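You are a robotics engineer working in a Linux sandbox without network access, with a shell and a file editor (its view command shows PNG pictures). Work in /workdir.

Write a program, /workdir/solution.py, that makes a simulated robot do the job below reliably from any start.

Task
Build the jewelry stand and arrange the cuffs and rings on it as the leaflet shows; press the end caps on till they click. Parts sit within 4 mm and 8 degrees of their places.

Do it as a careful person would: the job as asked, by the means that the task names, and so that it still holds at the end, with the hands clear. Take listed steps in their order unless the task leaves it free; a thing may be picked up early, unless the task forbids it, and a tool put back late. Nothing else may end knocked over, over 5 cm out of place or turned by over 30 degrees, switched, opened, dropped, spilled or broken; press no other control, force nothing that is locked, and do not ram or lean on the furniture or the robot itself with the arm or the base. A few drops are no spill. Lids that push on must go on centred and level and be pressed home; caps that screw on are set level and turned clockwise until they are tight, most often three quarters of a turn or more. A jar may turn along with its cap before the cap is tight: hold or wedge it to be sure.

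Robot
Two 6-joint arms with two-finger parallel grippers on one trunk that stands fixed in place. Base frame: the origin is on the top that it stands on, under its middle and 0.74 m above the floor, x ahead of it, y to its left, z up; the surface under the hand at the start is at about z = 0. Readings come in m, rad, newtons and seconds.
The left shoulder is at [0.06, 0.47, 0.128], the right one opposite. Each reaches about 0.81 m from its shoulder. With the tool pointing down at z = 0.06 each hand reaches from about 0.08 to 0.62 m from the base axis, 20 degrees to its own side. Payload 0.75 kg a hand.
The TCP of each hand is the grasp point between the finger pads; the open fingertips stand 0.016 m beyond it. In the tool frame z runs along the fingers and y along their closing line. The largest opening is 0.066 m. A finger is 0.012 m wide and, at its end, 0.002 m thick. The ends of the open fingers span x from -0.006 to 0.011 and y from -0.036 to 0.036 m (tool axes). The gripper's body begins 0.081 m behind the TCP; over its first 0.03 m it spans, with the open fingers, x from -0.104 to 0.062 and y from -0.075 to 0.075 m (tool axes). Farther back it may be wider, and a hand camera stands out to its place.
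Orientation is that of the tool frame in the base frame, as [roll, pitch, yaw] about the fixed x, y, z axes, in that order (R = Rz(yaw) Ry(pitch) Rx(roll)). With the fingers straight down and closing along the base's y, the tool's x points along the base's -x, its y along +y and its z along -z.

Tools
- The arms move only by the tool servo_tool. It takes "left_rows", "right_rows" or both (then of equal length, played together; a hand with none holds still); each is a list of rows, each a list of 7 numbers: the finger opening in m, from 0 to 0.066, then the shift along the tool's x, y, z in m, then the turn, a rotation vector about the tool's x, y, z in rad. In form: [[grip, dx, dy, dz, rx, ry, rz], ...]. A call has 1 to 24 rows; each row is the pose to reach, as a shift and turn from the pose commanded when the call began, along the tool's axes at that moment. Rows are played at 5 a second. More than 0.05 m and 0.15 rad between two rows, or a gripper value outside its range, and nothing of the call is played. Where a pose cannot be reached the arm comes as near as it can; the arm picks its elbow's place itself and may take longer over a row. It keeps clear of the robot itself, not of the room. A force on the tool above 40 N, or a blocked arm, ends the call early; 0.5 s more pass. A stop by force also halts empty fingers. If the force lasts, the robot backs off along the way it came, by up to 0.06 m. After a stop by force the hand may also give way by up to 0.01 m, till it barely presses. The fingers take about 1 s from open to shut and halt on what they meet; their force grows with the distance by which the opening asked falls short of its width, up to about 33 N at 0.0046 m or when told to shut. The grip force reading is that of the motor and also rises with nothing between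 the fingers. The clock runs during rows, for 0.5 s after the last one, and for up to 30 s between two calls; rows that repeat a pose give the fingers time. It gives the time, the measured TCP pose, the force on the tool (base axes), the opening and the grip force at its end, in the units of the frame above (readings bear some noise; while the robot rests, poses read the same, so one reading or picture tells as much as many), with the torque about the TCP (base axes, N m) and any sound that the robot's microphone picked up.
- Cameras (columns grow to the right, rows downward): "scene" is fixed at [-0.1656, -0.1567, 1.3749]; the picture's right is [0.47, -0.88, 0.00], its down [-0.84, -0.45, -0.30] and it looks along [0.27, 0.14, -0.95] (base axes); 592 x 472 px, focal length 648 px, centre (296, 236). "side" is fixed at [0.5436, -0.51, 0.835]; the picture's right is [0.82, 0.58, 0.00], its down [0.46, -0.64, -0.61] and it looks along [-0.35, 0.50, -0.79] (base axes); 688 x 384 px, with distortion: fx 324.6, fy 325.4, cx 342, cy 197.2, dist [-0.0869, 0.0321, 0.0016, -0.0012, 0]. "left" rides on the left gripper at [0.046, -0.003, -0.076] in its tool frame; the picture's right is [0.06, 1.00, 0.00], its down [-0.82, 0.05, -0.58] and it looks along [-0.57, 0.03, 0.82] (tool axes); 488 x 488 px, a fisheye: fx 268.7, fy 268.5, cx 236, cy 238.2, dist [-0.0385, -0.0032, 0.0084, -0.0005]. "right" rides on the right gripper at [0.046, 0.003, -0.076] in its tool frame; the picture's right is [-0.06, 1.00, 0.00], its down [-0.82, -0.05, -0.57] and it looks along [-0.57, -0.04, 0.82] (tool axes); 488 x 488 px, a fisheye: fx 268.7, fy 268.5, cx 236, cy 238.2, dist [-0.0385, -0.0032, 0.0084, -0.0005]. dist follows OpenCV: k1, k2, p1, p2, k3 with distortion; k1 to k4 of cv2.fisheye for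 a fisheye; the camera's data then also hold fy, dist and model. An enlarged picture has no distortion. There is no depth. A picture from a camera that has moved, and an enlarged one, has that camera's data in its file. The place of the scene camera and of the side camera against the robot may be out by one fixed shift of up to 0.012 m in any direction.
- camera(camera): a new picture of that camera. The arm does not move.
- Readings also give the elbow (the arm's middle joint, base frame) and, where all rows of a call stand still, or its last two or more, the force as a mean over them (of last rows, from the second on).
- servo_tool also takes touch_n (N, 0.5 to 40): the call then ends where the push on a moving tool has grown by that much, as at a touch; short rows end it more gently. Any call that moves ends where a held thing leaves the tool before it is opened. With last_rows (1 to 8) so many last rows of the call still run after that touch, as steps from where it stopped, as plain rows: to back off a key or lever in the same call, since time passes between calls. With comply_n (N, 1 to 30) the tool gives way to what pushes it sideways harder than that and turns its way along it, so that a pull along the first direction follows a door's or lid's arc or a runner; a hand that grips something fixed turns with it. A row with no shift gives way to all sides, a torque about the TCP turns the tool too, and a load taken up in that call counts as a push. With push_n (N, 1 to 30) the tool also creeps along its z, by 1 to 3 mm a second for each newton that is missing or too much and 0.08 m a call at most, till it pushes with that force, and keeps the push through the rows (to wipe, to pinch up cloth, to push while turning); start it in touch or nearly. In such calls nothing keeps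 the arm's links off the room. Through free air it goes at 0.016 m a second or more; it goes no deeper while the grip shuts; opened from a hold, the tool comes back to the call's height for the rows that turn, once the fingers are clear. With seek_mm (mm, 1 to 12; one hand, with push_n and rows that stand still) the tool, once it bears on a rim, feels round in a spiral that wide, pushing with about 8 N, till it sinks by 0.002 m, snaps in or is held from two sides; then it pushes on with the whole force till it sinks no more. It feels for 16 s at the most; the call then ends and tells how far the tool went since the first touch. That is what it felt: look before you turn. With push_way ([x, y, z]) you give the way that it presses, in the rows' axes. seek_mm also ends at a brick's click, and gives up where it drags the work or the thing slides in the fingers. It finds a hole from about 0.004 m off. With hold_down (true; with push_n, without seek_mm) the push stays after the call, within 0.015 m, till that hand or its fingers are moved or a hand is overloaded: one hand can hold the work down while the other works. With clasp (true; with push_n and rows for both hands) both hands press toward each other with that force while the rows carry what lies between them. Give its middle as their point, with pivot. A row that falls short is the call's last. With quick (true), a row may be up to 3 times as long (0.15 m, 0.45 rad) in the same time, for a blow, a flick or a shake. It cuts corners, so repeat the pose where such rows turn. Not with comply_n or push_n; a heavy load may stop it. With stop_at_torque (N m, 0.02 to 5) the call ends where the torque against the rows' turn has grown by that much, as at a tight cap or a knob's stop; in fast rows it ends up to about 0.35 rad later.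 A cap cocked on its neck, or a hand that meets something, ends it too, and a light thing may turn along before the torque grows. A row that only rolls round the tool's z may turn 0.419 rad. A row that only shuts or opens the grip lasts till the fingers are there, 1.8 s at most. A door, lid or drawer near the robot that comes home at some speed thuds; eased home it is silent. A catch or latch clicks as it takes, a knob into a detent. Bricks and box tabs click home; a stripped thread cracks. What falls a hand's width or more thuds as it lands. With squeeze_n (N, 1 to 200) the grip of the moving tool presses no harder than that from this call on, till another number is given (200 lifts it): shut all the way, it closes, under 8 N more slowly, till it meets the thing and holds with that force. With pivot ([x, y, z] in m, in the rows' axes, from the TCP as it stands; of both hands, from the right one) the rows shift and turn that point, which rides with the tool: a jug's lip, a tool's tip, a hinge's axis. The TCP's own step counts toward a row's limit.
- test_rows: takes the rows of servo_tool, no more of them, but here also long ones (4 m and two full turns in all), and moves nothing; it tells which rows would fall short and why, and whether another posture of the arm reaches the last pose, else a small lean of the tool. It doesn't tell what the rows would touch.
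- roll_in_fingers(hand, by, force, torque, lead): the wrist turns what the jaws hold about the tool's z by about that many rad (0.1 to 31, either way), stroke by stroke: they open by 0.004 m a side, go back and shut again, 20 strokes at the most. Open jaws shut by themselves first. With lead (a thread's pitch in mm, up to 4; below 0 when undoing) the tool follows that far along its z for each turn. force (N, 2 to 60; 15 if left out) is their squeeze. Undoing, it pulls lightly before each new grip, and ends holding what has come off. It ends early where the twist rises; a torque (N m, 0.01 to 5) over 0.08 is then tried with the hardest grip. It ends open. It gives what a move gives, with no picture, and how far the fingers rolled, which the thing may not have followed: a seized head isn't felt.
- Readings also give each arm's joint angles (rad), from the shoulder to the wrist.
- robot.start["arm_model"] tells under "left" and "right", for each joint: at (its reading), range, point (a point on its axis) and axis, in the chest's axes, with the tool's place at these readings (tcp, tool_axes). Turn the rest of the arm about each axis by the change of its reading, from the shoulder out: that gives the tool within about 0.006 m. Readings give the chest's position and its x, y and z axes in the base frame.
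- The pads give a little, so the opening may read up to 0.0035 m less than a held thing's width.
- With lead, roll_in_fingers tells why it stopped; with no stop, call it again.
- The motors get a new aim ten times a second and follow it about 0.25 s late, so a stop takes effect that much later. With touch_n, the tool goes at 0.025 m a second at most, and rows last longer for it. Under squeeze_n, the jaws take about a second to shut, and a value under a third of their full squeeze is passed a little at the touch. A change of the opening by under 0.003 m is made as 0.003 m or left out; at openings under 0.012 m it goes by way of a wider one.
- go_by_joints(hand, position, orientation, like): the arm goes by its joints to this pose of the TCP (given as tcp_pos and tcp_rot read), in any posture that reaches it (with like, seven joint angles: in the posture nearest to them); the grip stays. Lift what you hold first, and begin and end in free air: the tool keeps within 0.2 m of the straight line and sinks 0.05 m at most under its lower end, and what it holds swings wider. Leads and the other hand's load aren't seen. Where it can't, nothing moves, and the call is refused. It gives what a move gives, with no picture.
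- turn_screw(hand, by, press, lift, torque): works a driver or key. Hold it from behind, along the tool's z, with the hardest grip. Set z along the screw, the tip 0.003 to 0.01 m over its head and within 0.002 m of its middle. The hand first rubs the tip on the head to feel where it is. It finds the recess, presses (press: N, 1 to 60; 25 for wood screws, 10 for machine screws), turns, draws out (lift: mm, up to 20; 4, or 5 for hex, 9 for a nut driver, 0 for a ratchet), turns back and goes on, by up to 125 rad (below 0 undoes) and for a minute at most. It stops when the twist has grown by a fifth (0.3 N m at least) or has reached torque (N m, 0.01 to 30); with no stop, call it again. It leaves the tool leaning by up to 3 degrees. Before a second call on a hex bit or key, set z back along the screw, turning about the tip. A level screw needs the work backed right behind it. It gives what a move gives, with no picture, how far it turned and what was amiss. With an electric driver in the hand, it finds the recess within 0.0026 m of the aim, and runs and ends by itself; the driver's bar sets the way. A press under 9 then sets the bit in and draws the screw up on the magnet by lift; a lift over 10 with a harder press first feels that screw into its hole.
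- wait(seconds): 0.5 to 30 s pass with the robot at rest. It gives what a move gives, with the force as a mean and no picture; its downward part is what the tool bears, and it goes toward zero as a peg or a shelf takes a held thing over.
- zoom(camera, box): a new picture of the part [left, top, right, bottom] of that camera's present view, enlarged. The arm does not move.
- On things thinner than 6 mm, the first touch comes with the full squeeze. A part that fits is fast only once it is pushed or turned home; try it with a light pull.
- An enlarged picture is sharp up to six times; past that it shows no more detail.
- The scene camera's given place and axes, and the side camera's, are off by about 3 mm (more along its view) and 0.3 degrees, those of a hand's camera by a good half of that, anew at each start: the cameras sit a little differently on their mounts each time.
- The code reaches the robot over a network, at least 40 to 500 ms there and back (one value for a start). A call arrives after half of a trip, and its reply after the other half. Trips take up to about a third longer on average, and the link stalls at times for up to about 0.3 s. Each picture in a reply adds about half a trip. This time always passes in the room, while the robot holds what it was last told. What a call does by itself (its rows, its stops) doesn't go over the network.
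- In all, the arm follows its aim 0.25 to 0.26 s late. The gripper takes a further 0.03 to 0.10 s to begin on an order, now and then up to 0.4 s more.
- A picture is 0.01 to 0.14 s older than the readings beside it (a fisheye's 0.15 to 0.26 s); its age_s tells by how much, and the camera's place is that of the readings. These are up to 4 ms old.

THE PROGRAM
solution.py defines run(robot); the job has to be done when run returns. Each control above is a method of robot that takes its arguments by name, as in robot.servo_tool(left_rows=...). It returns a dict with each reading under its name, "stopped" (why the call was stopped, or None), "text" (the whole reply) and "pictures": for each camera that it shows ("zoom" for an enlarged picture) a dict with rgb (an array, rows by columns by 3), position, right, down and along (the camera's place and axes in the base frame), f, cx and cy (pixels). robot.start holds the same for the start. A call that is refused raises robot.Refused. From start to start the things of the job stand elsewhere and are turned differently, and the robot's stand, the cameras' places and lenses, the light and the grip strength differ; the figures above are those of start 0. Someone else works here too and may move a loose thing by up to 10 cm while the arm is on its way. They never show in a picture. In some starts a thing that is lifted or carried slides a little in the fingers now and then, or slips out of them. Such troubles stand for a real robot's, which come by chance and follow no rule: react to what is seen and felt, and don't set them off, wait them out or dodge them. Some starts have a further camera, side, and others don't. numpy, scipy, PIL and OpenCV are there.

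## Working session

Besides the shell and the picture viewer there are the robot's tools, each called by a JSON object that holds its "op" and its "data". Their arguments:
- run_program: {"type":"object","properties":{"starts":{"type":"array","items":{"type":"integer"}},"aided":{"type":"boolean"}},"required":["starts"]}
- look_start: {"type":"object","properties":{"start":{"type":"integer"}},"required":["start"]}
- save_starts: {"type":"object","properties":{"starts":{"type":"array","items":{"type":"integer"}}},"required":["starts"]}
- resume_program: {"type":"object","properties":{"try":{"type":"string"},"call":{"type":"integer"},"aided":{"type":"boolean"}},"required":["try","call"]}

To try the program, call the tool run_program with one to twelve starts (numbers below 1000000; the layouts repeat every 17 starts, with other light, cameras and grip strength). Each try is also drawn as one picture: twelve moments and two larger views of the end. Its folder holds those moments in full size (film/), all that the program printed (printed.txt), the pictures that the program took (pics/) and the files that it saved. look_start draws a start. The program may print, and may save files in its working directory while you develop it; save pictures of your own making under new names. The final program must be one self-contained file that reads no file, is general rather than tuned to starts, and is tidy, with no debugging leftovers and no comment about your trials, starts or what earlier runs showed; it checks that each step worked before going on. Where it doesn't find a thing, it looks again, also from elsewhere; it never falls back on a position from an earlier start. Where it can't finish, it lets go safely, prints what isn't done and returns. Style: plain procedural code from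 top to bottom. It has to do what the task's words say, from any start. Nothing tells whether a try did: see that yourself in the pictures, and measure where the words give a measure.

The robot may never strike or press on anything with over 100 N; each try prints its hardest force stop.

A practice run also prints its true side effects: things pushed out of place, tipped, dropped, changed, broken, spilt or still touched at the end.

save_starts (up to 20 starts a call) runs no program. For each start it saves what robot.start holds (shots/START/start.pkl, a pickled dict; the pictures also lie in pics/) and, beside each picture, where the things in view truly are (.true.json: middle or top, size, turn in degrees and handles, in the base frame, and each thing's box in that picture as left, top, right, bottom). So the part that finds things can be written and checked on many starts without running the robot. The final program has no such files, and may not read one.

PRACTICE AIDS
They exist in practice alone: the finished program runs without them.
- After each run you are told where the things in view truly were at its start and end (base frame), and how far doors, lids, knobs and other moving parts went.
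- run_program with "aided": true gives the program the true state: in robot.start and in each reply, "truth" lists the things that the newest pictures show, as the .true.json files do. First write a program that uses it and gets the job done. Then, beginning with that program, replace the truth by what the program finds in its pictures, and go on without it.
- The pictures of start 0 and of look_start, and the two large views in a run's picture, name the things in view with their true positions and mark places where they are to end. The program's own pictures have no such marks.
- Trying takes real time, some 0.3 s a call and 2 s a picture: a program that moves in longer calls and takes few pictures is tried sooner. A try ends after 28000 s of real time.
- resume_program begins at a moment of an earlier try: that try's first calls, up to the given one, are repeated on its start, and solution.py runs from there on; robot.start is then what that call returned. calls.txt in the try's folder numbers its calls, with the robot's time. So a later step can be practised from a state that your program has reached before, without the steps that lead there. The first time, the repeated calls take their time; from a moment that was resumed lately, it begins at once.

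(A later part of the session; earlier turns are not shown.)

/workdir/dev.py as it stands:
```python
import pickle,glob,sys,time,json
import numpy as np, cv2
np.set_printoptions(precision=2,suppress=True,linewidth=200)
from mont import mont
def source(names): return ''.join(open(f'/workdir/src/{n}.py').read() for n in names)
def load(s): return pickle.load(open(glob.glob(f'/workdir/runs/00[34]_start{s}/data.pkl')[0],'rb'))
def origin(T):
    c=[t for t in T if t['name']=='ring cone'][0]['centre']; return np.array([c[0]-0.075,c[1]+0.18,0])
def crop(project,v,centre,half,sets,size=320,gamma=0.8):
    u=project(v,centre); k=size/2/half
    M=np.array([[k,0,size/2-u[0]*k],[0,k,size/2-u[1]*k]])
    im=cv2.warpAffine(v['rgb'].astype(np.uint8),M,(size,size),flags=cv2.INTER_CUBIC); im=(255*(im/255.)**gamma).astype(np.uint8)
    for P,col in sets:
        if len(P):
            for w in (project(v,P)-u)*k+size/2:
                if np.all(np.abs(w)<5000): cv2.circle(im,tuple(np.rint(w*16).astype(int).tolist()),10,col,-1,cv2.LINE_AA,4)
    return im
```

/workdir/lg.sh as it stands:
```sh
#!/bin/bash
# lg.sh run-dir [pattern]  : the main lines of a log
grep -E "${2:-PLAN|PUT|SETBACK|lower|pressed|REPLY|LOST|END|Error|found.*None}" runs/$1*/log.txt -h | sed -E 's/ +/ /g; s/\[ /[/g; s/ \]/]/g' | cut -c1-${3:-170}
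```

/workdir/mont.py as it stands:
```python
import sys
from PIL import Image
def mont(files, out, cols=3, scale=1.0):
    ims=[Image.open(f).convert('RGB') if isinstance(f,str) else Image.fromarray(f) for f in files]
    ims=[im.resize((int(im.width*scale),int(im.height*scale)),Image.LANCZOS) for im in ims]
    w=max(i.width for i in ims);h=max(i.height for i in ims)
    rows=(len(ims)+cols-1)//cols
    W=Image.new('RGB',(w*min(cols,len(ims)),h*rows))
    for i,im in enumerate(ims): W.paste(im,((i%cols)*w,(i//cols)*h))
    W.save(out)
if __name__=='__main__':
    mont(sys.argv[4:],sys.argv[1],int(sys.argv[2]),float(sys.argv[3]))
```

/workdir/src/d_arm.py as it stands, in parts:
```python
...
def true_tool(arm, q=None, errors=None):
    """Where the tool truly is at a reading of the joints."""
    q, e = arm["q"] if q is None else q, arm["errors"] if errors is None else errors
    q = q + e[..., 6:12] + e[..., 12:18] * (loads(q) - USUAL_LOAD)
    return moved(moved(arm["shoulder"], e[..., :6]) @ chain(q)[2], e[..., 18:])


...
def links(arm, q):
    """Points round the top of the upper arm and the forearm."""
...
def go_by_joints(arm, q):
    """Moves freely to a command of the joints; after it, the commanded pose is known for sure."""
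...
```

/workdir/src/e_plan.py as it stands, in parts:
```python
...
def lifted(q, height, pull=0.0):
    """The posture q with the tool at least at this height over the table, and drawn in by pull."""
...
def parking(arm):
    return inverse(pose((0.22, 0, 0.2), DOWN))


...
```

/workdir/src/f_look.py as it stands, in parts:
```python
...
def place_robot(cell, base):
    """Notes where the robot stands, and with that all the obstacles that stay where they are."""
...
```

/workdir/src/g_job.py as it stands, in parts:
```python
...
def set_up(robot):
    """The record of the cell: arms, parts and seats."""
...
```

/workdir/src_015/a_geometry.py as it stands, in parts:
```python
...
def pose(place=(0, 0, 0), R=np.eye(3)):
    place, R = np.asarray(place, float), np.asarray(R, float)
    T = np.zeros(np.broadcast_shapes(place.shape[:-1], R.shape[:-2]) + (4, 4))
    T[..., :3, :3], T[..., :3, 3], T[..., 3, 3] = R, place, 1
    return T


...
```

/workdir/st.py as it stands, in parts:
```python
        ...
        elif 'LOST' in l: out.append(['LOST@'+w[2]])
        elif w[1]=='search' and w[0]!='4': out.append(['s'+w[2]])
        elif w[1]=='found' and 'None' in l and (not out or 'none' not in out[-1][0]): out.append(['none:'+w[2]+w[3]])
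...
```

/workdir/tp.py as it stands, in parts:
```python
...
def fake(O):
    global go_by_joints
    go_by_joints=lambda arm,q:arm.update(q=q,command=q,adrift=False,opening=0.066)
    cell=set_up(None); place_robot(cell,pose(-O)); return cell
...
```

```bash
cd /workdir && python3 st.py 022 && grep -h " flip " runs/022*/log.txt | awk '{print $4,$5,$6,$7,$8}' | sort | tr '\n' ';' ; echo; ./lg.sh 022_start1032 "PLAN|PUT|SETBACK|sight|inhand|lower|found.*(upright|bar)|travel|grip" 200 | sed -n 12,90p
```

```text
022_start1022 uprR@69:-0 uprL*@120:-1 LOST@125 LOST@128 uprL@163:0 barL@197:43,-0 LOST@204 503 END calls 251 cpu 41 real 454
022_start1025 uprL@68:11,0 uprR*@118:-1 uprR@160:-0 barL@195:-0 441 END calls 238 cpu 45 real 432
022_start1028 uprR@69:-0 uprL@113:0 barL@155:-1 316 END calls 192 cpu 35 real 326
022_start1032 uprL@73:0 uprL@108:3 
   SETBACK 120 no free route
   
   REPLY 122 stopped in row 9 (left hand): the arm was blocked (upper arm on something outside); the commanded pose is now the measured one ['the left up
   
   SETBACK 122 the left arm was stopped: stopped in row 9 (left hand): the arm was blocked (upper arm on something outside); the comm
   
   REPLY 123 None ['hardest press of base, trunk or arm so far: 46 N', 'stops so far: 1']
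   
   REPLY 124 stopped in row 6 (left hand): the arm was blocked (upper arm on something outside); the commanded pose is now the measured one ['the left up
   
   SETBACK 124 the left arm was stopped: stopped in row 6 (left hand): the arm was blocked (upper arm on something outside); the comm
   
   REPLY 125 None ['hardest press of base, trunk or arm so far: 46 N', 'stops so far: 2']
   
   REPLY 126 stopped in row 6 (left hand): the arm was blocked (upper arm on something outside); the commanded pose is now the measured one ['the left up
   
   SETBACK 126 the left arm was stopped: stopped in row 6 (left hand): the arm was blocked (upper arm on something outside); the comm
   
   REPLY 127 None ['hardest press of base, trunk or arm so far: 46 N', 'stops so far: 3']
   
   REPLY 128 None ['hardest press of base, trunk or arm so far: 46 N', 'stops so far: 3']
   
   REPLY 129 None ['hardest press of base, trunk or arm so far: 46 N', 'stops so far: 3']
   
   REPLY 130 None ['hardest press of base, trunk or arm so far: 46 N', 'stops so far: 3']
   
   REPLY 131 None ['hardest press of base, trunk or arm so far: 46 N', 'stops so far: 3']
   
   REPLY 132 None ['hardest press of base, trunk or arm so far: 46 N', 'stops so far: 3']
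   
   REPLY 133 None ['hardest press of base, trunk or arm so far: 46 N', 'stops so far: 3']
   
   REPLY 134 None ['hardest press of base, trunk or arm so far: 46 N', 'stops so far: 3']
   
   REPLY 135 None ['hardest press of base, trunk or arm so far: 46 N', 'stops so far: 3']
   
   REPLY 136 None ['hardest press of base, trunk or arm so far: 46 N', 'stops so far: 3']
   
   REPLY 137 None ['hardest press of base, trunk or arm so far: 46 N', 'stops so far: 3']
   
   REPLY 138 None ['hardest press of base, trunk or arm so far: 46 N', 'stops so far: 3']
   
   REPLY 139 None ['hardest press of base, trunk or arm so far: 46 N', 'stops so far: 3']
   
   REPLY 140 None ['hardest press of base, trunk or arm so far: 46 N', 'stops so far: 3']
   
   REPLY 141 None ['hardest press of base, trunk or arm so far: 46 N', 'stops so far: 3']
   
   REPLY 142 None ['hardest press of base, trunk or arm so far: 46 N', 'stops so far: 3']
   
   REPLY 143 None ['hardest press of base, trunk or arm so far: 46 N', 'stops so far: 3']
   
   REPLY 144 None ['hardest press of base, trunk or arm so far: 46 N', 'stops so far: 3']
   
   REPLY 145 None ['hardest press of base, trunk or arm so far: 46 N', 'stops so far: 3']
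   
   REPLY 146 None ['hardest press of base, trunk or arm so far: 46 N', 'stops so far: 3']
   
   REPLY 147 None ['hardest press of base, trunk or arm so far: 46 N', 'stops so far: 3']
   
   REPLY 148 None ['hardest press of base, trunk or arm so far: 46 N', 'stops so far: 3']
   
   REPLY 149 None ['hardest press of base, trunk or arm so far: 46 N', 'stops so far: 3']
   
   REPLY 150 None ['hardest press of base, trunk or arm so far: 46 N', 'stops so far: 3']
   
   REPLY 151 None ['hardest press of base, trunk or arm so far: 46 N', 'stops so far: 3']
   
   REPLY 152 None ['hardest press of base, trunk or arm so far: 46 N', 'stops so far: 3']
   
   REPLY 153 None ['hardest press of base, trunk or arm so far: 46 N', 'stops so far: 3']
   
   REPLY 154 None ['hardest press of base, trunk or arm so far: 46 N', 'stops so far: 3']
   
   REPLY 155 None ['hardest press of base, trunk or arm so far: 46 N', 'stops so far: 3']
   
   REPLY 156 None ['hardest press of base, trunk or arm so far: 46 N', 'stops so far: 3']
   
   REPLY 157 None ['hardest press of base, trunk or arm so far: 46 N', 'stops so far: 3']
   
   REPLY 158 None ['hardest press of base, trunk or arm so far: 46 N', 'stops so far: 3']
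   
   REPLY 159 None ['hardest press of base, trunk or arm so far: 46 N', 'stops so far: 3']
   
   REPLY 160 None ['hardest press of base, trunk or arm so far: 46 N', 'stops so far: 3']
   
   REPLY 161 None ['hardest press of base, trunk or arm so far: 46 N', 'stops so far: 3']
   
   REPLY 162 None ['hardest press of base, trunk or arm so far: 46 N', 'stops so far: 3']
   
   REPLY 163 None ['hardest press of base, trunk or arm so far: 46 N', 'stops so far: 3']
   
   REPLY 164 None ['hardest press of base, trunk or arm so far: 46 N', 'stops so far: 3']
   
   REPLY 165 None ['hardest press of base, trunk or arm so far: 46 N', 'stops so far: 3']
   
   REPLY 166 None ['hardest press of base, trunk or arm so far: 46 N', 'stops so far: 3']
   
   REPLY 167 None ['hardest press of base, trunk or arm so far: 46 N', 'stops so far: 3']
   
   REPLY 168 None ['hardest press of base, trunk or arm so far: 46 N', 'stops so far: 3']
   
   REPLY 169 None ['hardest press of base, trunk or arm so far: 46 N', 'stops so far: 3']
   
   REPLY 170 None ['hardest press of base, trunk or arm so far: 46 N', 'stops so far: 3']
   
   REPLY 171 None ['hardest press of base, trunk or arm so far: 46 N', 'stops so far: 3']
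   
   REPLY 172 None ['hardest press of base, trunk or arm so far: 46 N', 'stops so far: 3']
   
   REPLY 173 None ['hardest press of base, trunk or arm so far: 46 N', 'stops so far: 3']
   
   REPLY 174 None ['hardest press of base, trunk or arm so far: 46 N', 'stops so far: 3']
   
   REPLY 175 None ['hardest press of base, trunk or arm so far: 46 N', 'stops so far: 3']
   
   REPLY 176 None ['hardest press of base, trunk or arm so far: 46 N', 'stops so far: 3']
   
   REPLY 177 None ['hardest press of base, trunk or arm so far: 46 N', 'stops so far: 3']
   
   REPLY 178 None ['hardest press of base, trunk or arm so far: 46 N', 'stops so far: 3']
   
   REPLY 179 None ['hardest press of base, trunk or arm so far: 46 N', 'stops so far: 3']
   
   REPLY 180 None ['hardest press of base, trunk or arm so far: 46 N', 'stops so far: 3']
   
   REPLY 181 None ['hardest press of base, trunk or arm so far: 46 N', 'stops so far: 3']
   
   REPLY 182 None ['hardest press of base, trunk or arm so far: 46 N', 'stops so far: 3']
   
   REPLY 183 None ['hardest press of base, trunk or arm so far: 46 N', 'stops so far: 3']
   
   REPLY 184 None ['hardest press of base, trunk or arm so far: 46 N', 'stops so far: 3']
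   
   REPLY 185 None ['hardest press of base, trunk or arm so far: 46 N', 'stops so far: 3']
   
   REPLY 186 None ['hardest press of base, trunk or arm so far: 46 N', 'stops so far: 3']
   
   REPLY 187 None ['hardest press of base, trunk or arm so far: 46 N', 'stops so far: 3']
   
   REPLY 188 None ['hardest press of base, trunk or arm so far: 46 N', 'stops so far: 3']
   
   REPLY 189 None ['hardest press of base, trunk or arm so far: 46 N', 'stops so far: 3']
   
   REPLY 190 None ['hardest press of base, trunk or arm so far: 46 N', 'stops so far: 3']
   
   REPLY 191 None ['hardest press of base, trunk or arm so far: 46 N', 'stops so far: 3']
   
   REPLY 192 None ['hardest press of base, trunk or arm so far: 46 N', 'stops so far: 3']
   
   REPLY 193 None ['hardest press of base, trunk or arm so far: 46 N', 'stops so far: 3']
   
   REPLY 194 None ['hardest press of base, trunk or arm so far: 46 N', 'stops so far: 3']
   
   REPLY 195 None ['hardest press of base, trunk or arm so far: 46 N', 'stops so far: 3']
   
   REPLY 196 None ['hardest press of base, trunk or arm so far: 46 N', 'stops so far: 3']
   
   REPLY 197 None ['hardest press of base, trunk or arm so far: 46 N', 'stops so far: 3']
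   
   REPLY 198 None ['hardest press of base, trunk or arm so far: 46 N', 'stops so far: 3']
   
   REPLY 199 None ['hardest press of base, trunk or arm so far: 46 N', 'stops so far: 3']
   s216 none:walnutupright 
   REPLY 217 None ['hardest press of base, trunk or arm so far: 46 N', 'stops so far: 3']
   
   REPLY 218 None ['hardest press of base, trunk or arm so far: 46 N', 'stops so far: 3']
   s219 
   REPLY 220 None ['hardest press of base, trunk or arm so far: 46 N', 'stops so far: 3']
   
   SETBACK 220 no way to take the walnut upright
   
   REPLY 221 None ['hardest press of base, trunk or arm so far: 46 N', 'stops so far: 3']
   
   REPLY 222 None ['hardest press of base, trunk or arm so far: 46 N', 'stops so far: 3']
   
   REPLY 223 None ['hardest press of base, trunk or arm so far: 46 N', 'stops so far: 3']
   
   REPLY 224 None ['hardest press of base, trunk or arm so far: 46 N', 'stops so far: 3']
   s241 none:walnutupright 
   REPLY 242 None ['hardest press of base, trunk or arm so far: 46 N', 'stops so far: 3']
   
   REPLY 243 None ['hardest press of base, trunk or arm so far: 46 N', 'stops so far: 3']
   s244 none:walnutupright 
   REPLY 245 None ['hardest press of base, trunk or arm so far: 46 N', 'stops so far: 3']
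   
   REPLY 246 None ['hardest press of base, trunk or arm so far: 46 N', 'stops so far: 3']
   s247 none:walnutupright 
   REPLY 248 None ['hardest press of base, trunk or arm so far: 46 N', 'stops so far: 3']
   
   REPLY 249 None ['hardest press of base, trunk or arm so far: 46 N', 'stops so far: 3']
   s250 
   REPLY 251 None ['hardest press of base, trunk or arm so far: 46 N', 'stops so far: 3']
   
   REPLY 252 None ['hardest press of base, trunk or arm so far: 46 N', 'stops so far: 3']
   
   SETBACK 252 no way to take the walnut upright
   
   REPLY 253 None ['hardest press of base, trunk or arm so far: 46 N', 'stops so far: 3']
   
   REPLY 254 None ['hardest press of base, trunk or arm so far: 46 N', 'stops so far: 3']
   
   REPLY 255 None ['hardest press of base, trunk or arm so far: 46 N', 'stops so far: 3']
   
   REPLY 256 None ['hardest press of base, trunk or arm so far: 46 N', 'stops so far: 3']
   s273 none:walnutupright 
   REPLY 274 None ['hardest press of base, trunk or arm so far: 46 N', 'stops so far: 3']
   
   REPLY 275 None ['hardest press of base, trunk or arm so far: 46 N', 'stops so far: 3']
   s276 none:walnutupright 
   REPLY 277 None ['hardest press of base, trunk or arm so far: 46 N', 'stops so far: 3']
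   
   REPLY 278 None ['hardest press of base, trunk or arm so far: 46 N', 'stops so far: 3']
   s279 none:walnutupright 
   REPLY 280 None ['hardest press of base, trunk or arm so far: 46 N', 'stops so far: 3']
   
   REPLY 281 None ['hardest press of base, trunk or arm so far: 46 N', 'stops so far: 3']
   s282 none:walnutupright 
   REPLY 283 None ['hardest press of base, trunk or arm so far: 46 N', 'stops so far: 3']
   
   REPLY 284 None ['hardest press of base, trunk or arm so far: 46 N', 'stops so far: 3']
   s285 none:walnutupright 
   REPLY 286 None ['hardest press of base, trunk or arm so far: 46 N', 'stops so far: 3']
   
   REPLY 287 None ['hardest press of base, trunk or arm so far: 46 N', 'stops so far: 3']
   
   REPLY 288 None ['hardest press of base, trunk or arm so far: 46 N', 'stops so far: 3']
   s289 none:walnutupright 
   REPLY 290 None ['hardest press of base, trunk or arm so far: 46 N', 'stops so far: 3']
   
   REPLY 291 None ['hardest press of base, trunk or arm so far: 46 N', 'stops so far: 3']
   
   REPLY 292 None ['hardest press of base, trunk or arm so far: 46 N', 'stops so far: 3']
   s293 none:walnutupright 
   REPLY 294 None ['hardest press of base, trunk or arm so far: 46 N', 'stops so far: 3']
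   
   REPLY 295 None ['hardest press of base, trunk or arm so far: 46 N', 'stops so far: 3']
   s296 none:walnutupright 
   REPLY 297 None ['hardest press of base, trunk or arm so far: 46 N', 'stops so far: 3']
   
   REPLY 298 None ['hardest press of base, trunk or arm so far: 46 N', 'stops so far: 3']
   s299 none:walnutupright 
   REPLY 300 None ['hardest press of base, trunk or arm so far: 46 N', 'stops so far: 3']
   
   REPLY 301 None ['hardest press of base, trunk or arm so far: 46 N', 'stops so far: 3']
   
   REPLY 302 None ['hardest press of base, trunk or arm so far: 46 N', 'stops so far: 3']
   s303 none:walnutupright 
   REPLY 304 None ['hardest press of base, trunk or arm so far: 46 N', 'stops so far: 3']
   
   REPLY 305 None ['hardest press of base, trunk or arm so far: 46 N', 'stops so far: 3']
   
   REPLY 306 None ['hardest press of base, trunk or arm so far: 46 N', 'stops so far: 3']
   s307 none:walnutupright 
   REPLY 308 None ['hardest press of base, trunk or arm so far: 46 N', 'stops so far: 3']
   
   REPLY 309 None ['hardest press of base, trunk or arm so far: 46 N', 'stops so far: 3']
   
   REPLY 310 None ['hardest press of base, trunk or arm so far: 46 N', 'stops so far: 3']
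   s311 none:walnutupright 
   REPLY 312 None ['hardest press of base, trunk or arm so far: 46 N', 'stops so far: 3']
   
   REPLY 313 None ['hardest press of base, trunk or arm so far: 46 N', 'stops so far: 3']
   
   SETBACK 313 no walnut upright is in sight
   
   REPLY 314 None ['hardest press of base, trunk or arm so far: 46 N', 'stops so far: 3']
   
   REPLY 315 None ['hardest press of base, trunk or arm so far: 46 N', 'stops so far: 3']
   
   REPLY 316 None ['hardest press of base, trunk or arm so far: 46 N', 'stops so far: 3']
   
   REPLY 317 None ['hardest press of base, trunk or arm so far: 46 N', 'stops so far: 3']
   s334 none:walnutupright 
   REPLY 335 None ['hardest press of base, trunk or arm so far: 46 N', 'stops so far: 3']
   
   REPLY 336 None ['hardest press of base, trunk or arm so far: 46 N', 'stops so far: 3']
   s337 none:walnutupright 
   REPLY 338 None ['hardest press of base, trunk or arm so far: 46 N', 'stops so far: 3']
   
   REPLY 339 None ['hardest press of base, trunk or arm so far: 46 N', 'stops so far: 3']
   s340 none:walnutupright 
   REPLY 341 None ['hardest press of base, trunk or arm so far: 46 N', 'stops so far: 3']
   
   REPLY 342 None ['hardest press of base, trunk or arm so far: 46 N', 'stops so far: 3']
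   s343 
   REPLY 344 None ['hardest press of base, trunk or arm so far: 46 N', 'stops so far: 3']
   
   REPLY 345 None ['hardest press of base, trunk or arm so far: 46 N', 'stops so far: 3']
   
   SETBACK 345 no way to take the walnut upright
   
   REPLY 346 None ['hardest press of base, trunk or arm so far: 46 N', 'stops so far: 3']
   
   REPLY 347 None ['hardest press of base, trunk or arm so far: 46 N', 'stops so far: 3']
   
   REPLY 348 None ['hardest press of base, trunk or arm so far: 46 N', 'stops so far: 3']
   
   REPLY 349 None ['hardest press of base, trunk or arm so far: 46 N', 'stops so far: 3']
   s366 none:walnutupright 
   REPLY 367 None ['hardest press of base, trunk or arm so far: 46 N', 'stops so far: 3']
   
   REPLY 368 None ['hardest press of base, trunk or arm so far: 46 N', 'stops so far: 3']
   s369 none:walnutupright 
   REPLY 370 None ['hardest press of base, trunk or arm so far: 46 N', 'stops so far: 3']
   
   REPLY 371 None ['hardest press of base, trunk or arm so far: 46 N', 'stops so far: 3']
   s372 none:walnutupright 
   REPLY 373 None ['hardest press of base, trunk or arm so far: 46 N', 'stops so far: 3']
   
   REPLY 374 None ['hardest press of base, trunk or arm so far: 46 N', 'stops so far: 3']
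   s375 none:walnutupright 
   REPLY 376 None ['hardest press of base, trunk or arm so far: 46 N', 'stops so far: 3']
   
   REPLY 377 None ['hardest press of base, trunk or arm so far: 46 N', 'stops so far: 3']
   s378 none:walnutupright 
   REPLY 379 None ['hardest press of base, trunk or arm so far: 46 N', 'stops so far: 3']
   
   REPLY 380 None ['hardest press of base, trunk or arm so far: 46 N', 'stops so far: 3']
   
   REPLY 381 None ['hardest press of base, trunk or arm so far: 46 N', 'stops so far: 3']
   s382 none:walnutupright 
   REPLY 383 None ['hardest press of base, trunk or arm so far: 46 N', 'stops so far: 3']
   
   REPLY 384 None ['hardest press of base, trunk or arm so far: 46 N', 'stops so far: 3']
   
   REPLY 385 None ['hardest press of base, trunk or arm so far: 46 N', 'stops so far: 3']
   s386 none:walnutupright 
   REPLY 387 None ['hardest press of base, trunk or arm so far: 46 N', 'stops so far: 3']
   
   REPLY 388 None ['hardest press of base, trunk or arm so far: 46 N', 'stops so far: 3']
   s389 none:walnutupright 
   REPLY 390 None ['hardest press of base, trunk or arm so far: 46 N', 'stops so far: 3']
   
   REPLY 391 None ['hardest press of base, trunk or arm so far: 46 N', 'stops so far: 3']
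   s392 none:walnutupright 
   REPLY 393 None ['hardest press of base, trunk or arm so far: 46 N', 'stops so far: 3']
   
   REPLY 394 None ['hardest press of base, trunk or arm so far: 46 N', 'stops so far: 3']
   
   REPLY 395 None ['hardest press of base, trunk or arm so far: 46 N', 'stops so far: 3']
   s396 none:walnutupright 
   REPLY 397 None ['hardest press of base, trunk or arm so far: 46 N', 'stops so far: 3']
   
   REPLY 398 None ['hardest press of base, trunk or arm so far: 46 N', 'stops so far: 3']
   
   REPLY 399 None ['hardest press of base, trunk or arm so far: 46 N', 'stops so far: 3']
   s400 none:walnutupright 
   REPLY 401 None ['hardest press of base, trunk or arm so far: 46 N', 'stops so far: 3']
   
   REPLY 402 None ['hardest press of base, trunk or arm so far: 46 N', 'stops so far: 3']
   
   REPLY 403 None ['hardest press of base, trunk or arm so far: 46 N', 'stops so far: 3']
   s404 none:walnutupright 
   REPLY 405 None ['hardest press of base, trunk or arm so far: 46 N', 'stops so far: 3']
   
   REPLY 406 None ['hardest press of base, trunk or arm so far: 46 N', 'stops so far: 3']
   
   SETBACK 406 no walnut upright is in sight
   
   REPLY 407 None ['hardest press of base, trunk or arm so far: 46 N', 'stops so far: 3']
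   
   REPLY 408 None ['hardest press of base, trunk or arm so far: 46 N', 'stops so far: 3']
   
   REPLY 409 None ['hardest press of base, trunk or arm so far: 46 N', 'stops so far: 3']
   
   REPLY 410 None ['hardest press of base, trunk or arm so far: 46 N', 'stops so far: 3']
   s427 none:walnutupright 
   REPLY 428 None ['hardest press of base, trunk or arm so far: 46 N', 'stops so far: 3']
   
   REPLY 429 None ['hardest press of base, trunk or arm so far: 46 N', 'stops so far: 3']
   s430 none:walnutupright 
   REPLY 431 None ['hardest press of base, trunk or arm so far: 46 N', 'stops so far: 3']
   
   REPLY 432 None ['hardest press of base, trunk or arm so far: 46 N', 'stops so far: 3']
   s433 none:walnutupright 
   REPLY 434 None ['hardest press of base, trunk or arm so far: 46 N', 'stops so far: 3']
   
   REPLY 435 None ['hardest press of base, trunk or arm so far: 46 N', 'stops so far: 3']
   s436 
   REPLY 437 None ['hardest press of base, trunk or arm so far: 46 N', 'stops so far: 3']
   
   REPLY 438 None ['hardest press of base, trunk or arm so far: 46 N', 'stops so far: 3']
   
   SETBACK 438 no way to take the walnut upright
   
   REPLY 439 None ['hardest press of base, trunk or arm so far: 46 N', 'stops so far: 3']
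   
   REPLY 440 None ['hardest press of base, trunk or arm so far: 46 N', 'stops so far: 3']
   
   REPLY 441 None ['hardest press of base, trunk or arm so far: 46 N', 'stops so far: 3']
   
   REPLY 442 None ['hardest press of base, trunk or arm so far: 46 N', 'stops so far: 3']
   s459 none:walnutupright 
   REPLY 460 None ['hardest press of base, trunk or arm so far: 46 N', 'stops so far: 3']
   
   REPLY 461 None ['hardest press of base, trunk or arm so far: 46 N', 'stops so far: 3']
   s462 none:walnutupright 
   REPLY 463 None ['hardest press of base, trunk or arm so far: 46 N', 'stops so far: 3']
   
   REPLY 464 None ['hardest press of base, trunk or arm so far: 46 N', 'stops so far: 3']
   s465 none:walnutupright 
   REPLY 466 None ['hardest press of base, trunk or arm so far: 46 N', 'stops so far: 3']
   
   REPLY 467 None ['hardest press of base, trunk or arm so far: 46 N', 'stops so far: 3']
   s468 none:walnutupright 
   REPLY 469 None ['hardest press of base, trunk or arm so far: 46 N', 'stops so far: 3']
   
   REPLY 470 None ['hardest press of base, trunk or arm so far: 46 N', 'stops so far: 3']
   s471 none:walnutupright 
   REPLY 472 None ['hardest press of base, trunk or arm so far: 46 N', 'stops so far: 3']
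   
   REPLY 473 None ['hardest press of base, trunk or arm so far: 46 N', 'stops so far: 3']
   
   REPLY 474 None ['hardest press of base, trunk or arm so far: 46 N', 'stops so far: 3']
   s475 none:walnutupright 
   REPLY 476 None ['hardest press of base, trunk or arm so far: 46 N', 'stops so far: 3']
   
   REPLY 477 None ['hardest press of base, trunk or arm so far: 46 N', 'stops so far: 3']
   
   REPLY 478 None ['hardest press of base, trunk or arm so far: 46 N', 'stops so far: 3']
   s479 none:walnutupright 
   REPLY 480 None ['hardest press of base, trunk or arm so far: 46 N', 'stops so far: 3']
   
   REPLY 481 None ['hardest press of base, trunk or arm so far: 46 N', 'stops so far: 3']
   s482 none:walnutupright 
   REPLY 483 None ['hardest press of base, trunk or arm so far: 46 N', 'stops so far: 3']
   
   REPLY 484 None ['hardest press of base, trunk or arm so far: 46 N', 'stops so far: 3']
   s485 none:walnutupright 
   REPLY 486 None ['hardest press of base, trunk or arm so far: 46 N', 'stops so far: 3']
   
   REPLY 487 None ['hardest press of base, trunk or arm so far: 46 N', 'stops so far: 3']
   
   REPLY 488 None ['hardest press of base, trunk or arm so far: 46 N', 'stops so far: 3']
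   s489 none:walnutupright 
   REPLY 490 None ['hardest press of base, trunk or arm so far: 46 N', 'stops so far: 3']
   
   REPLY 491 None ['hardest press of base, trunk or arm so far: 46 N', 'stops so far: 3']
   
   REPLY 492 None ['hardest press of base, trunk or arm so far: 46 N', 'stops so far: 3']
   s493 none:walnutupright 
   REPLY 494 None ['hardest press of base, trunk or arm so far: 46 N', 'stops so far: 3']
   
   REPLY 495 None ['hardest press of base, trunk or arm so far: 46 N', 'stops so far: 3']
   
   REPLY 496 None ['hardest press of base, trunk or arm so far: 46 N', 'stops so far: 3']
   s497 none:walnutupright 
   REPLY 498 None ['hardest press of base, trunk or arm so far: 46 N', 'stops so far: 3']
   
   REPLY 499 None ['hardest press of base, trunk or arm so far: 46 N', 'stops so far: 3']
   
   SETBACK 499 no walnut upright is in sight
   
   REPLY 500 None ['hardest press of base, trunk or arm so far: 46 N', 'stops so far: 3']
   
   REPLY 501 None ['hardest press of base, trunk or arm so far: 46 N', 'stops so far: 3']
   
   REPLY 502 None ['hardest press of base, trunk or arm so far: 46 N', 'stops so far: 3']
   
   REPLY 503 None ['hardest press of base, trunk or arm so far: 46 N', 'stops so far: 3']
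   1150 END calls 503 cpu 441 real 1232
walnut upright seated 0.47 False;walnut upright seated 0.49 False;walnut upright seated 0.52 False;walnut upright seated 0.56 False;walnut upright seated 0.68 False;walnut upright seated 1.00 False;walnut upright seated 1.15 False;walnut upright side 0.69 False;walnut upright side 0.71 False;walnut upright side 0.71 False;walnut upright side 0.83 False;walnut upright top 0.28 False;walnut upright top 0.44 False;walnut upright top 0.46 False;walnut upright top 0.46 False;walnut upright top 0.48 False;walnut upright top 0.49 False;walnut upright top 0.51 False;walnut upright top 0.52 False;walnut upright top 0.60 False;walnut upright top 0.61 False;walnut upright top 0.64 False;walnut upright top 0.66 False;walnut upright top 0.66 False;walnut upright top 0.80 False;walnut upright top 0.80 False;
92 grip 66.0 -> 66.0 0.1
95 grip 40.0 -> 40.0 0.1
98 grip 18.0 -> 17.9 0.0
105 travel 55 r 6s q [57. -6. 108. 0. 57. -0.] miss [4.3 0.6 -0.3 -2.7 -4.3 3.3] 
114 travel 59 r 8s q [52. -1. 105. 2. 38. -134.] miss [-3.2 1.6 -3.4 1.4 0.7 -1.2] 
126 travel 63 r 11s q [73. -1. 105. -12. 39. 130.] miss [2. 8.6 -1.3 0.4 0.4 0.5] 
134 travel 67 r 7s q [57. -52. 142. -6. 68. 2.] miss [-2.3 -5.1 5.3 0. 3.2 -4.7] 
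140 travel 70 r 5s q [0. -23. 94. 0. 110. 0.] miss [-3.7 -0.5 -2.1 1.7 4.6 -8.7] 
145 travel 71 l 5s q [-46. -12. 121. 7. 50. -105.] miss [-1. -1.1 4.9 -0.4 -3.1 -2.5] 
146 sight 73 walnut upright 0.72/0.64 0.75/0.68 moved [1. -1.3 0.1 -0.1 -0.3 0.6] [1. 225.4 26.9][89. -0. 0.] err[2. 0.4 -3.1] tilt 89/87
146 PLAN 73 walnut upright left cost 4.9 direct w16 tilts 29 60 0.3s
155 travel 75 l 9s q [-49. 27. 84. 21. 91. 35.] miss [-0.6 4.6 -2.2 -1.9 2.6 1.8] 
156 sight 77 walnut upright 0.67/0.44 0.76/0.73 moved [-2.3 -0.8 0.2 -0. -0.1 -1.2] [-1.3 224.6 27.1][89. -0. -1.] err[-0.3 -0.4 -2.9] tilt 89/87
160 sight 80 walnut upright 0.65/0.35 0.78/0.68 moved [0.1 1. 0.5 0. 0. 0.1] [-1.2 225.6 27.6][89. -0. -1.] err[-0.2 0.6 -2.4] tilt 89/87
168 grip 0.0 -> 15.0 26.3
179 travel 89 l 8s q [-74. 54. 43. 63. 72. -91.] miss [-0.6 -1.2 0. -2.1 -5.8 -4.9] 
180 inhand 91 0.79 0.80 0.83 slid [1.2 -0.2 -1.2 -0.1 -0.8 0.] err[1.4 -0.3 0.5] tilt 1/3
196 lower 104 0.4 of 13 [35.5 -85.5 71.4][-1. 0. 90.] err[1.5 -0.5 0.4] tilt 1/1
198 grip 25.0 -> 24.8 0.0
201 sight 108 walnut upright 0.72/0.47 0.72/0.47 0.73/0.47 0.76/0.57 moved [0.2 -0. -0. 0.4 -0.1 0.3] [35.8 -85.5 71.][-1. -0. 90.] err[0.8 -0.5 -0.] tilt 1/0
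201 PUT walnut upright seated [35.8 -85.5 71.][-1. -0. 90.]
201 PLAN 108 walnut upright left cost 7.4 direct w36 tilts 30 60 0.2s
209 travel 110 l 8s q [-66. -27. 154. 41. 46. -93.] miss [3. -5.6 -1.2 6.7 1.1 -2.4] 
210 sight 112 walnut upright 0.63/0.61 0.65/0.62 0.65/0.62 0.59/0.53 moved [0.3 -0.3 -0.2 -0.1 -0.2 0.] [-113.3 320.5 16.4][-89. 89. 90.] err[0.7 0.5 -0.6] tilt 90/90
215 sight 116 walnut upright 0.60/0.55 0.61/0.57 0.61/0.57 0.56/0.49 moved [0.6 -0.2 -0.3 0. -0.3 -0.1] [-112.7 320.3 16.1][-114. 89. 64.] err[1.3 0.3 -0.9] tilt 90/90
220 grip 0.0 -> 35.2 25.5
222 SETBACK 120 no free route
227 SETBACK 122 the left arm was stopped: stopped in row 9 (left hand): the arm was blocked (upper arm on something outside); the commanded pose is now the measured one
230 SETBACK 124 the left arm was stopped: stopped in row 6 (left hand): the arm was blocked (upper arm on something outside); the commanded pose is now the measured one
234 SETBACK 126 the left arm was stopped: stopped in row 6 (left hand): the arm was blocked (upper arm on something outside); the commanded pose is now the measured one
319 lower 193 3.3 of 0 [-80.7 342.9 19.7][175. 81. 11.] err[1.3 0.9 1.7] tilt 99/91
321 grip 45.2 -> 45.1 0.0
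326 grip 75.0 -> 66.0 0.1
332 travel 199 l 6s q [0. -23. 94. 0. 110. 0.] miss [-3.7 -4.6 -2.4 -0.4 0. 1.7] resync
332 found walnut upright None m0.63 
346 travel 217 l 14s q [-15. -4. 102. 2. 76. 63.] miss [-1.5 8.7 2.3 3.9 1.3 0.3] 
347 found walnut upright [-82. 341.5 16.6][-173. 90. 23.] m0.42 err[-1. -0.5 -0.4] tilt 90/90
359 travel 220 l 12s q [0. -23. 94. 0. 110. 0.] miss [4.7 -6.9 -4.2 -0.6 6.1 -2.1] 
359 SETBACK 220 no way to take the walnut upright
363 grip 54.3 -> 54.3 0.0
366 grip 75.0 -> 66.0 0.1
366 found walnut upright None m0.42 
380 travel 242 l 14s q [-15. -4. 103. 2. 75. 63.] miss [-1.5 9.4 1.8 1. 2.1 0.7] 
382 found walnut upright None m0.42 
393 travel 245 l 12s q [-37. -1. 103. -1. 57. 95.] miss [-1.9 7.9 3.7 -0.1 2.3 2.1] 
394 found walnut upright None m0.42 
406 travel 248 l 12s q [-33. -18. 116. 2. 76. 125.] miss [-0.5 -10.5 1.7 -0.3 1.3 1.6] 
408 found walnut upright [-81.5 341.9 16.8][132. 90. -33.] m0.33 err[-0.5 -0.1 -0.2] tilt 90/90
422 travel 252 l 15s q [0. -23. 94. 0. 110. 0.] miss [2.3 -6.7 -2.9 -1.7 -2.4 -1.8] 
422 SETBACK 252 no way to take the walnut upright
426 grip 63.3 -> 63.3 0.0
429 grip 75.0 -> 66.0 0.0
429 found walnut upright None m0.33 
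444 travel 274 l 15s q [-15. -4. 103. 2. 75. 63.] miss [-0.4 6. 2.4 -1. -3.3 2.4] 
445 found walnut upright None m0.33 
456 travel 277 l 11s q [-38. -1. 103. -1. 57. 95.] miss [-2.6 7.8 -1. 0.8 -1.8 -3.4] 
458 found walnut upright None m0.33 
470 travel 280 l 12s q [-33. -18. 116. 1. 76. 125.] miss [-0.6 -10.5 2.5 1.9 1.5 -0.8] 
471 found walnut upright None m0.33 
482 travel 283 l 11s q [-66. -1. 100. 3. 75. -5.] miss [1.5 6.4 -3.5 -0. -3. -4.7] 
483 found walnut upright None m0.33 
500 travel 287 l 17s q [-15. -28. 124. 4. 78. -110.] miss [4.4 -7.1 1.2 -0.8 3.7 -0.4] 
502 found walnut upright None m0.33 
514 travel 290 l 12s q [0. -23. 94. 0. 110. 0.] miss [-1. 4.2 -5.7 0.6 -3.5 4.8] 
518 travel 291 r 4s q [30. -6. 105. -4. 73. 64.] miss [2.2 -5.3 5.3 6.3 0.5 0.2] 
519 found walnut upright None m0.33 
536 travel 294 r 18s q [46. 3. 96. -3. 73. -4.] miss [2.9 1.1 -5.5 1.3 2.5 0.4] 
538 found walnut upright None m0.33 
553 travel 297 r 16s q [57. -25. 123. -5. 75. 101.] miss [-0.1 -3.1 -0.2 4.1 0.9 0.] 
554 found walnut upright None m0.33 
572 travel 301 r 17s q [62. -2. 101. -3. 73. -38.] miss [2.4 -2.4 0.5 -2.8 -0.2 -0.6] 
573 found walnut upright None m0.33 
590 travel 305 r 17s q [99. -24. 123. -5. 75. 103.] miss [1.4 -3.9 -2.3 -2.3 7.8 -2.] 
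591 found walnut upright None m0.33 
606 travel 309 r 14s q [10. -25. 122. -4. 75. 127.] miss [-6.8 -4.5 2.8 4.5 -2.9 0.3] 
607 found walnut upright None m0.33 
623 travel 313 r 16s q [0. -23. 94. 0. 110. 0.] miss [-5. 7.5 -4.8 0.6 1.3 -3.2] 
623 SETBACK 313 no walnut upright is in sight
626 grip 72.3 -> 66.0 0.2
```

View /workdir/runs/022_start1032/film.png

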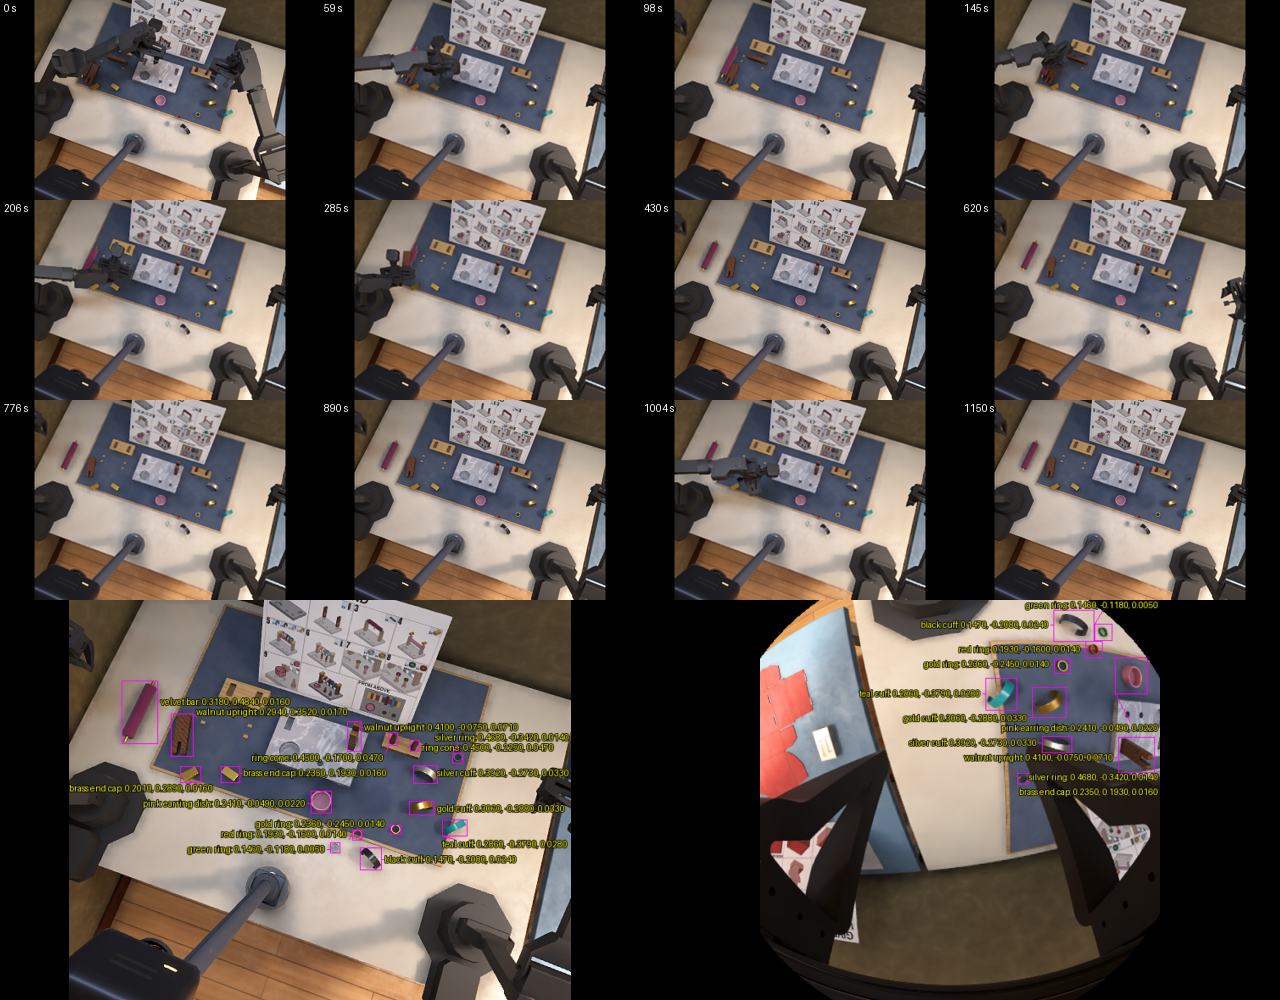

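```bash
cd /workdir && sed -i "s/        elif w\[1\]=='REPLY' and \"\['heard: snap'\]\" not in l:/        elif w[1]=='REPLY' and \"['heard: snap']\" not in l and \"None ['hardest\" not in l:/" st.py && sed -i "s/elif w\[1\]=='search' and w\[0\]!='4': out.append(\['s'+w\[2\]\])/elif w[1]=='search' and w[0]!='4' and not (out and out[-1][0][:4] in('none',) ): out.append(['s'+w[2]])/" st.py && grep -E "REPLY 12[246]" runs/022_start1032/log.txt | cut -c1-600; sed -n 119,127p runs/022_start1032/calls.txt | cut -c1-300; ls runs/022_start1032 | head -30; cat tp.py tq.py
```

```text
227    REPLY 122 stopped in row 9 (left hand): the arm was blocked (upper arm on something outside); the commanded pose is now the measured one ['the left upper arm leant on something, up to 46 N', 'hardest press of base, trunk or arm so far: 46 N', 'stops so far: 1', 'stopped in row 9 (left hand): the arm was blocked (upper arm on something outside); the commanded pose is now the measured one']
230    REPLY 124 stopped in row 6 (left hand): the arm was blocked (upper arm on something outside); the commanded pose is now the measured one ['the left upper arm leant on something, up to 46 N', 'hardest press of base, trunk or arm so far: 46 N', 'stops so far: 2', 'stopped in row 6 (left hand): the arm was blocked (upper arm on something outside); the commanded pose is now the measured one']
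234    REPLY 126 stopped in row 6 (left hand): the arm was blocked (upper arm on something outside); the commanded pose is now the measured one ['the left upper arm leant on something, up to 44 N', 'hardest press of base, trunk or arm so far: 46 N', 'stops so far: 3', 'stopped in row 6 (left hand): the arm was blocked (upper arm on something outside); the commanded pose is now the measured one']
119 219.8 s servo_tool
120 221.9 s servo_tool
121 224.3 s wait
122 226.6 s servo_tool
123 228.7 s wait
124 230.4 s servo_tool
125 232.5 s wait
126 234.3 s servo_tool
127 235.6 s servo_tool
calls.txt
film
film.png
log.txt
ov
pics
printed.txt
solution.py
view020.pkl
view216.pkl
view241.pkl
view273.pkl
view334.pkl
view366.pkl
view427.pkl
view459.pkl
from dev import *
import re
exec(source(['a_geometry','b_world','c_vision','d_arm','e_plan','f_look','g_job']))
def fake(O):
    global go_by_joints
    go_by_joints=lambda arm,q:arm.update(q=q,command=q,adrift=False,opening=0.066)
    cell=set_up(None); place_robot(cell,pose(-O)); return cell
def err(p,truth,O):
    T=p['pose']; c=apply(T,np.array([0,0,0.004*(p['kind']=='cuff')]))
    cand=[t for t in truth if p['kind'] in t['name'].replace('earring','').replace('ring cone','cone') and (p['kind'] not in('cuff','ring') or p['colour'] in t['name'])]
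    t=min(cand,key=lambda t:norm(np.array(t['centre'])-O-c)); return (c-np.array(t['centre'])+O)*1e3,t
def getview(a):
    if a.isdigit():
        s=int(a); d=load(s); O=origin(d['truth']); cell=fake(O)
        v=stitch(d['scene'],[t for t in d['tiles'] if t],pickle.load(open('ba.pkl','rb'))[1][s])
    else:
        s=int(a.split('start')[1])%17; d=load(s); O=origin(d['truth']); cell=fake(O)
        w=pickle.load(open(sorted(glob.glob(f'runs/{a}/view*.pkl'))[0],'rb'))
        v=make_view(dict(rgb=w['rgb'],f=w['f'][0],cx=w['centre'][0]+.5,cy=w['centre'][1]+.5),w['T'])
    keep_to_work_area(cell,v); return s,d,O,cell,v
if __name__=='__main__':
  ims=[]
  for a in sys.argv[1:]:
    s,d,O,cell,v=getview(a); t0=time.time(); parts=cell['parts']
    search(v,parts,0.22); line=[]
    for p in parts:
        if p['pose'] is None: line.append(p['name']+' NONE'); continue
        T=p['pose']; e,t=err(p,d['truth'],O); tilt=np.degrees(np.arccos(np.clip(T[2,2],-1,1)))
        if norm(e)>2.5 or (p['kind']!='bar' and min(abs(tilt-t['tilt']),abs(180-tilt-t['tilt'])+99*(p['kind']!='ring'))>5) or p['merit']<0.3:
            line.append('\n    %s m%.2f e%s tilt %.0f/%d'%(p['name'],p['merit'],e.round(1),tilt,t['tilt']))
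            ims.append(crop(project,v,T[:3,3],max(30,p['shape']['radius']*1.3/pixel_size(v,T[:3,3])),[(outline(p['shape'],T,v['T'][:3,3])[0],(0,255,0))],240))
    print(a,'%.0fs'%(time.time()-t0),'min %.2f'%min(p.get('merit',0) for p in parts),*line,flush=True)
    if a.isdigit(): pickle.dump((O,[p['pose'] for p in parts]),open(f'v/found{s}.pkl','wb'))
  if ims: mont(ims[:24],'v/m%s.png'%sys.argv[1],6)
import tp
from tp import *
def mock(arm,path,learn=True): arm['q']=path[-1]; arm['rows']=arm.get('rows',0)+len(path); arm['low']=true_tool(arm,path)[:,2,3]
tp.drive=mock
for s in map(int,sys.argv[1:]):
    O,P=pickle.load(open(f'v/found{s}.pkl','rb')); cell=fake(O); truth=load(s)['truth']; out=[]; t0=time.time()
    for p,T in zip(cell['parts'],P):
        p['pose']=T
        if T is not None and norm(err(p,truth,O)[0])>10: p['pose']=None
    for arm in cell['arms']:
        side=np.sign(SHOULDERS[arm['hand']][1,3])
        if s<3: out.append(str([len(vantages(arm,np.array([x,side*y,20])*MM,0.19)) for x,y in ((-40,60),(-20,20),(-60,0),(-130,260))]+[len(vantages(arm,apply(cell['base'],np.array([x,side*y,10])*MM),0.18)) for x,y in ((430, 330), (400, 140), (260, 300), (250, 80), (100, 220), (300, 480))]))
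    for seat in cell['seats']:
        for k in range(3):
            L=loose_parts(cell,seat['name'])
            if not L: out.append('-'); break
            try:
                m=plan(cell,L,seat); arm=m['arm']; part=m['part']
                for a in cell['arms']:
                    if a is not arm: park(a)
                arm['opening']=m['width']+MARGIN
                travel(arm,joints_for(arm,raised(m['take'],clearing_height(part,part['pose'],m['take'])+HOVER)))
                part['in hand']=inv(m['take'])@part['pose']; part['pose']=None; arm['held']=part
                travel(arm,joints_for(arm,raised(m['put'],m['target']['entry']+4*MM+HOVER))); arm['held']=None
                part['pose']=m['put']@part['in hand']
            except Setback as e: out.append('%s:%s'%(seat['name'],e)); arm['held']=None; break
            out.append('%s%s%s:%.0f(%.0f,%.0f)'%(seat['name'].split()[1][:2],arm['hand'][0].upper(),'' if m['target'] is seat else '*',m['cost'],*[np.degrees(np.arccos(-m[k][2,2])) for k in('take','put')]))
            if m['target'] is seat: part['seat']=seat; break
    print(s,O[:2]*1e3,'%.0fs'%(time.time()-t0),'rows',sum(a.get('rows',0) for a in cell['arms']),*out,flush=True)
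```

```bash
cd /workdir && export OMP_NUM_THREADS=1 OPENBLAS_NUM_THREADS=1 && cat dev.py | head -40 && python3 - <<'EOF'
import re
s=open('/workdir/tp.py').read()
s=s.replace('''    cell=set_up(None); place_robot(cell,pose(-O)); return cell''','''    class R: start=load(0)['start'] if 'start' in load(0) else pickle.load(open('/workdir/shots/0/start.pkl','rb'))
    cell=set_up(R); place_robot(cell,pose(-O))
    for arm in cell['arms']: go_by_joints(arm,parking(arm))
    return cell''')
open('/workdir/tp.py','w').write(s)
EOF
ls shots | head -30; python3 - <<'EOF'
import sys; sys.path.insert(0,'/workdir')
from tp import *
d=pickle.load(open('runs/022_start1032/ov/state0108.pkl','rb'))
cell=fake(d['O']); place_robot(cell,d['base']); arm=cell['arms'][0]; arm.update(d['arms'][0])
q=np.radians([-66,-27,154,41,46,-93]); print(true_tool(arm,q)[:3,3], arm['errors'][:12]*1e3)
for h in (0,0.02,0.04,0.06,0.1):
    p=lifted(q,true_tool(arm,q)[2,3]+h); L=links(arm,p); print(h,np.degrees(p).round(),L[L[:,1].argmax()])
EOF
```

```text
import pickle,glob,sys,time,json
import numpy as np, cv2
np.set_printoptions(precision=2,suppress=True,linewidth=200)
from mont import mont
def source(names): return ''.join(open(f'/workdir/src/{n}.py').read() for n in names)
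def load(s): return pickle.load(open(glob.glob(f'/workdir/runs/00[34]_start{s}/data.pkl')[0],'rb'))
def origin(T):
    c=[t for t in T if t['name']=='ring cone'][0]['centre']; return np.array([c[0]-0.075,c[1]+0.18,0])
def crop(project,v,centre,half,sets,size=320,gamma=0.8):
    u=project(v,centre); k=size/2/half
    M=np.array([[k,0,size/2-u[0]*k],[0,k,size/2-u[1]*k]])
    im=cv2.warpAffine(v['rgb'].astype(np.uint8),M,(size,size),flags=cv2.INTER_CUBIC); im=(255*(im/255.)**gamma).astype(np.uint8)
    for P,col in sets:
        if len(P):
            for w in (project(v,P)-u)*k+size/2:
                if np.all(np.abs(w)<5000): cv2.circle(im,tuple(np.rint(w*16).astype(int).tolist()),10,col,-1,cv2.LINE_AA,4)
    return im
0
1
10
11
12
13
14
15
16
2
3
4
5
6
7
8
9
[-0.15  0.32  0.07] [  4.25   7.52   2.26  -1.8    2.6    3.37  11.75  -0.25   1.53 -39.84   7.9   60.78]
0 [-66. -27. 154.  41.  46. -93.] [-0.37  0.63  0.4 ]
0.02 [-66. -30. 152.  41.  52. -93.] [-0.37  0.64  0.39]
0.04 [-66. -33. 149.  41.  57. -93.] [-0.38  0.65  0.38]
0.06 [-66. -35. 146.  41.  62. -93.] [-0.38  0.66  0.38]
0.1 [-66. -38. 140.  41.  71. -93.] [-0.39  0.67  0.37]
```

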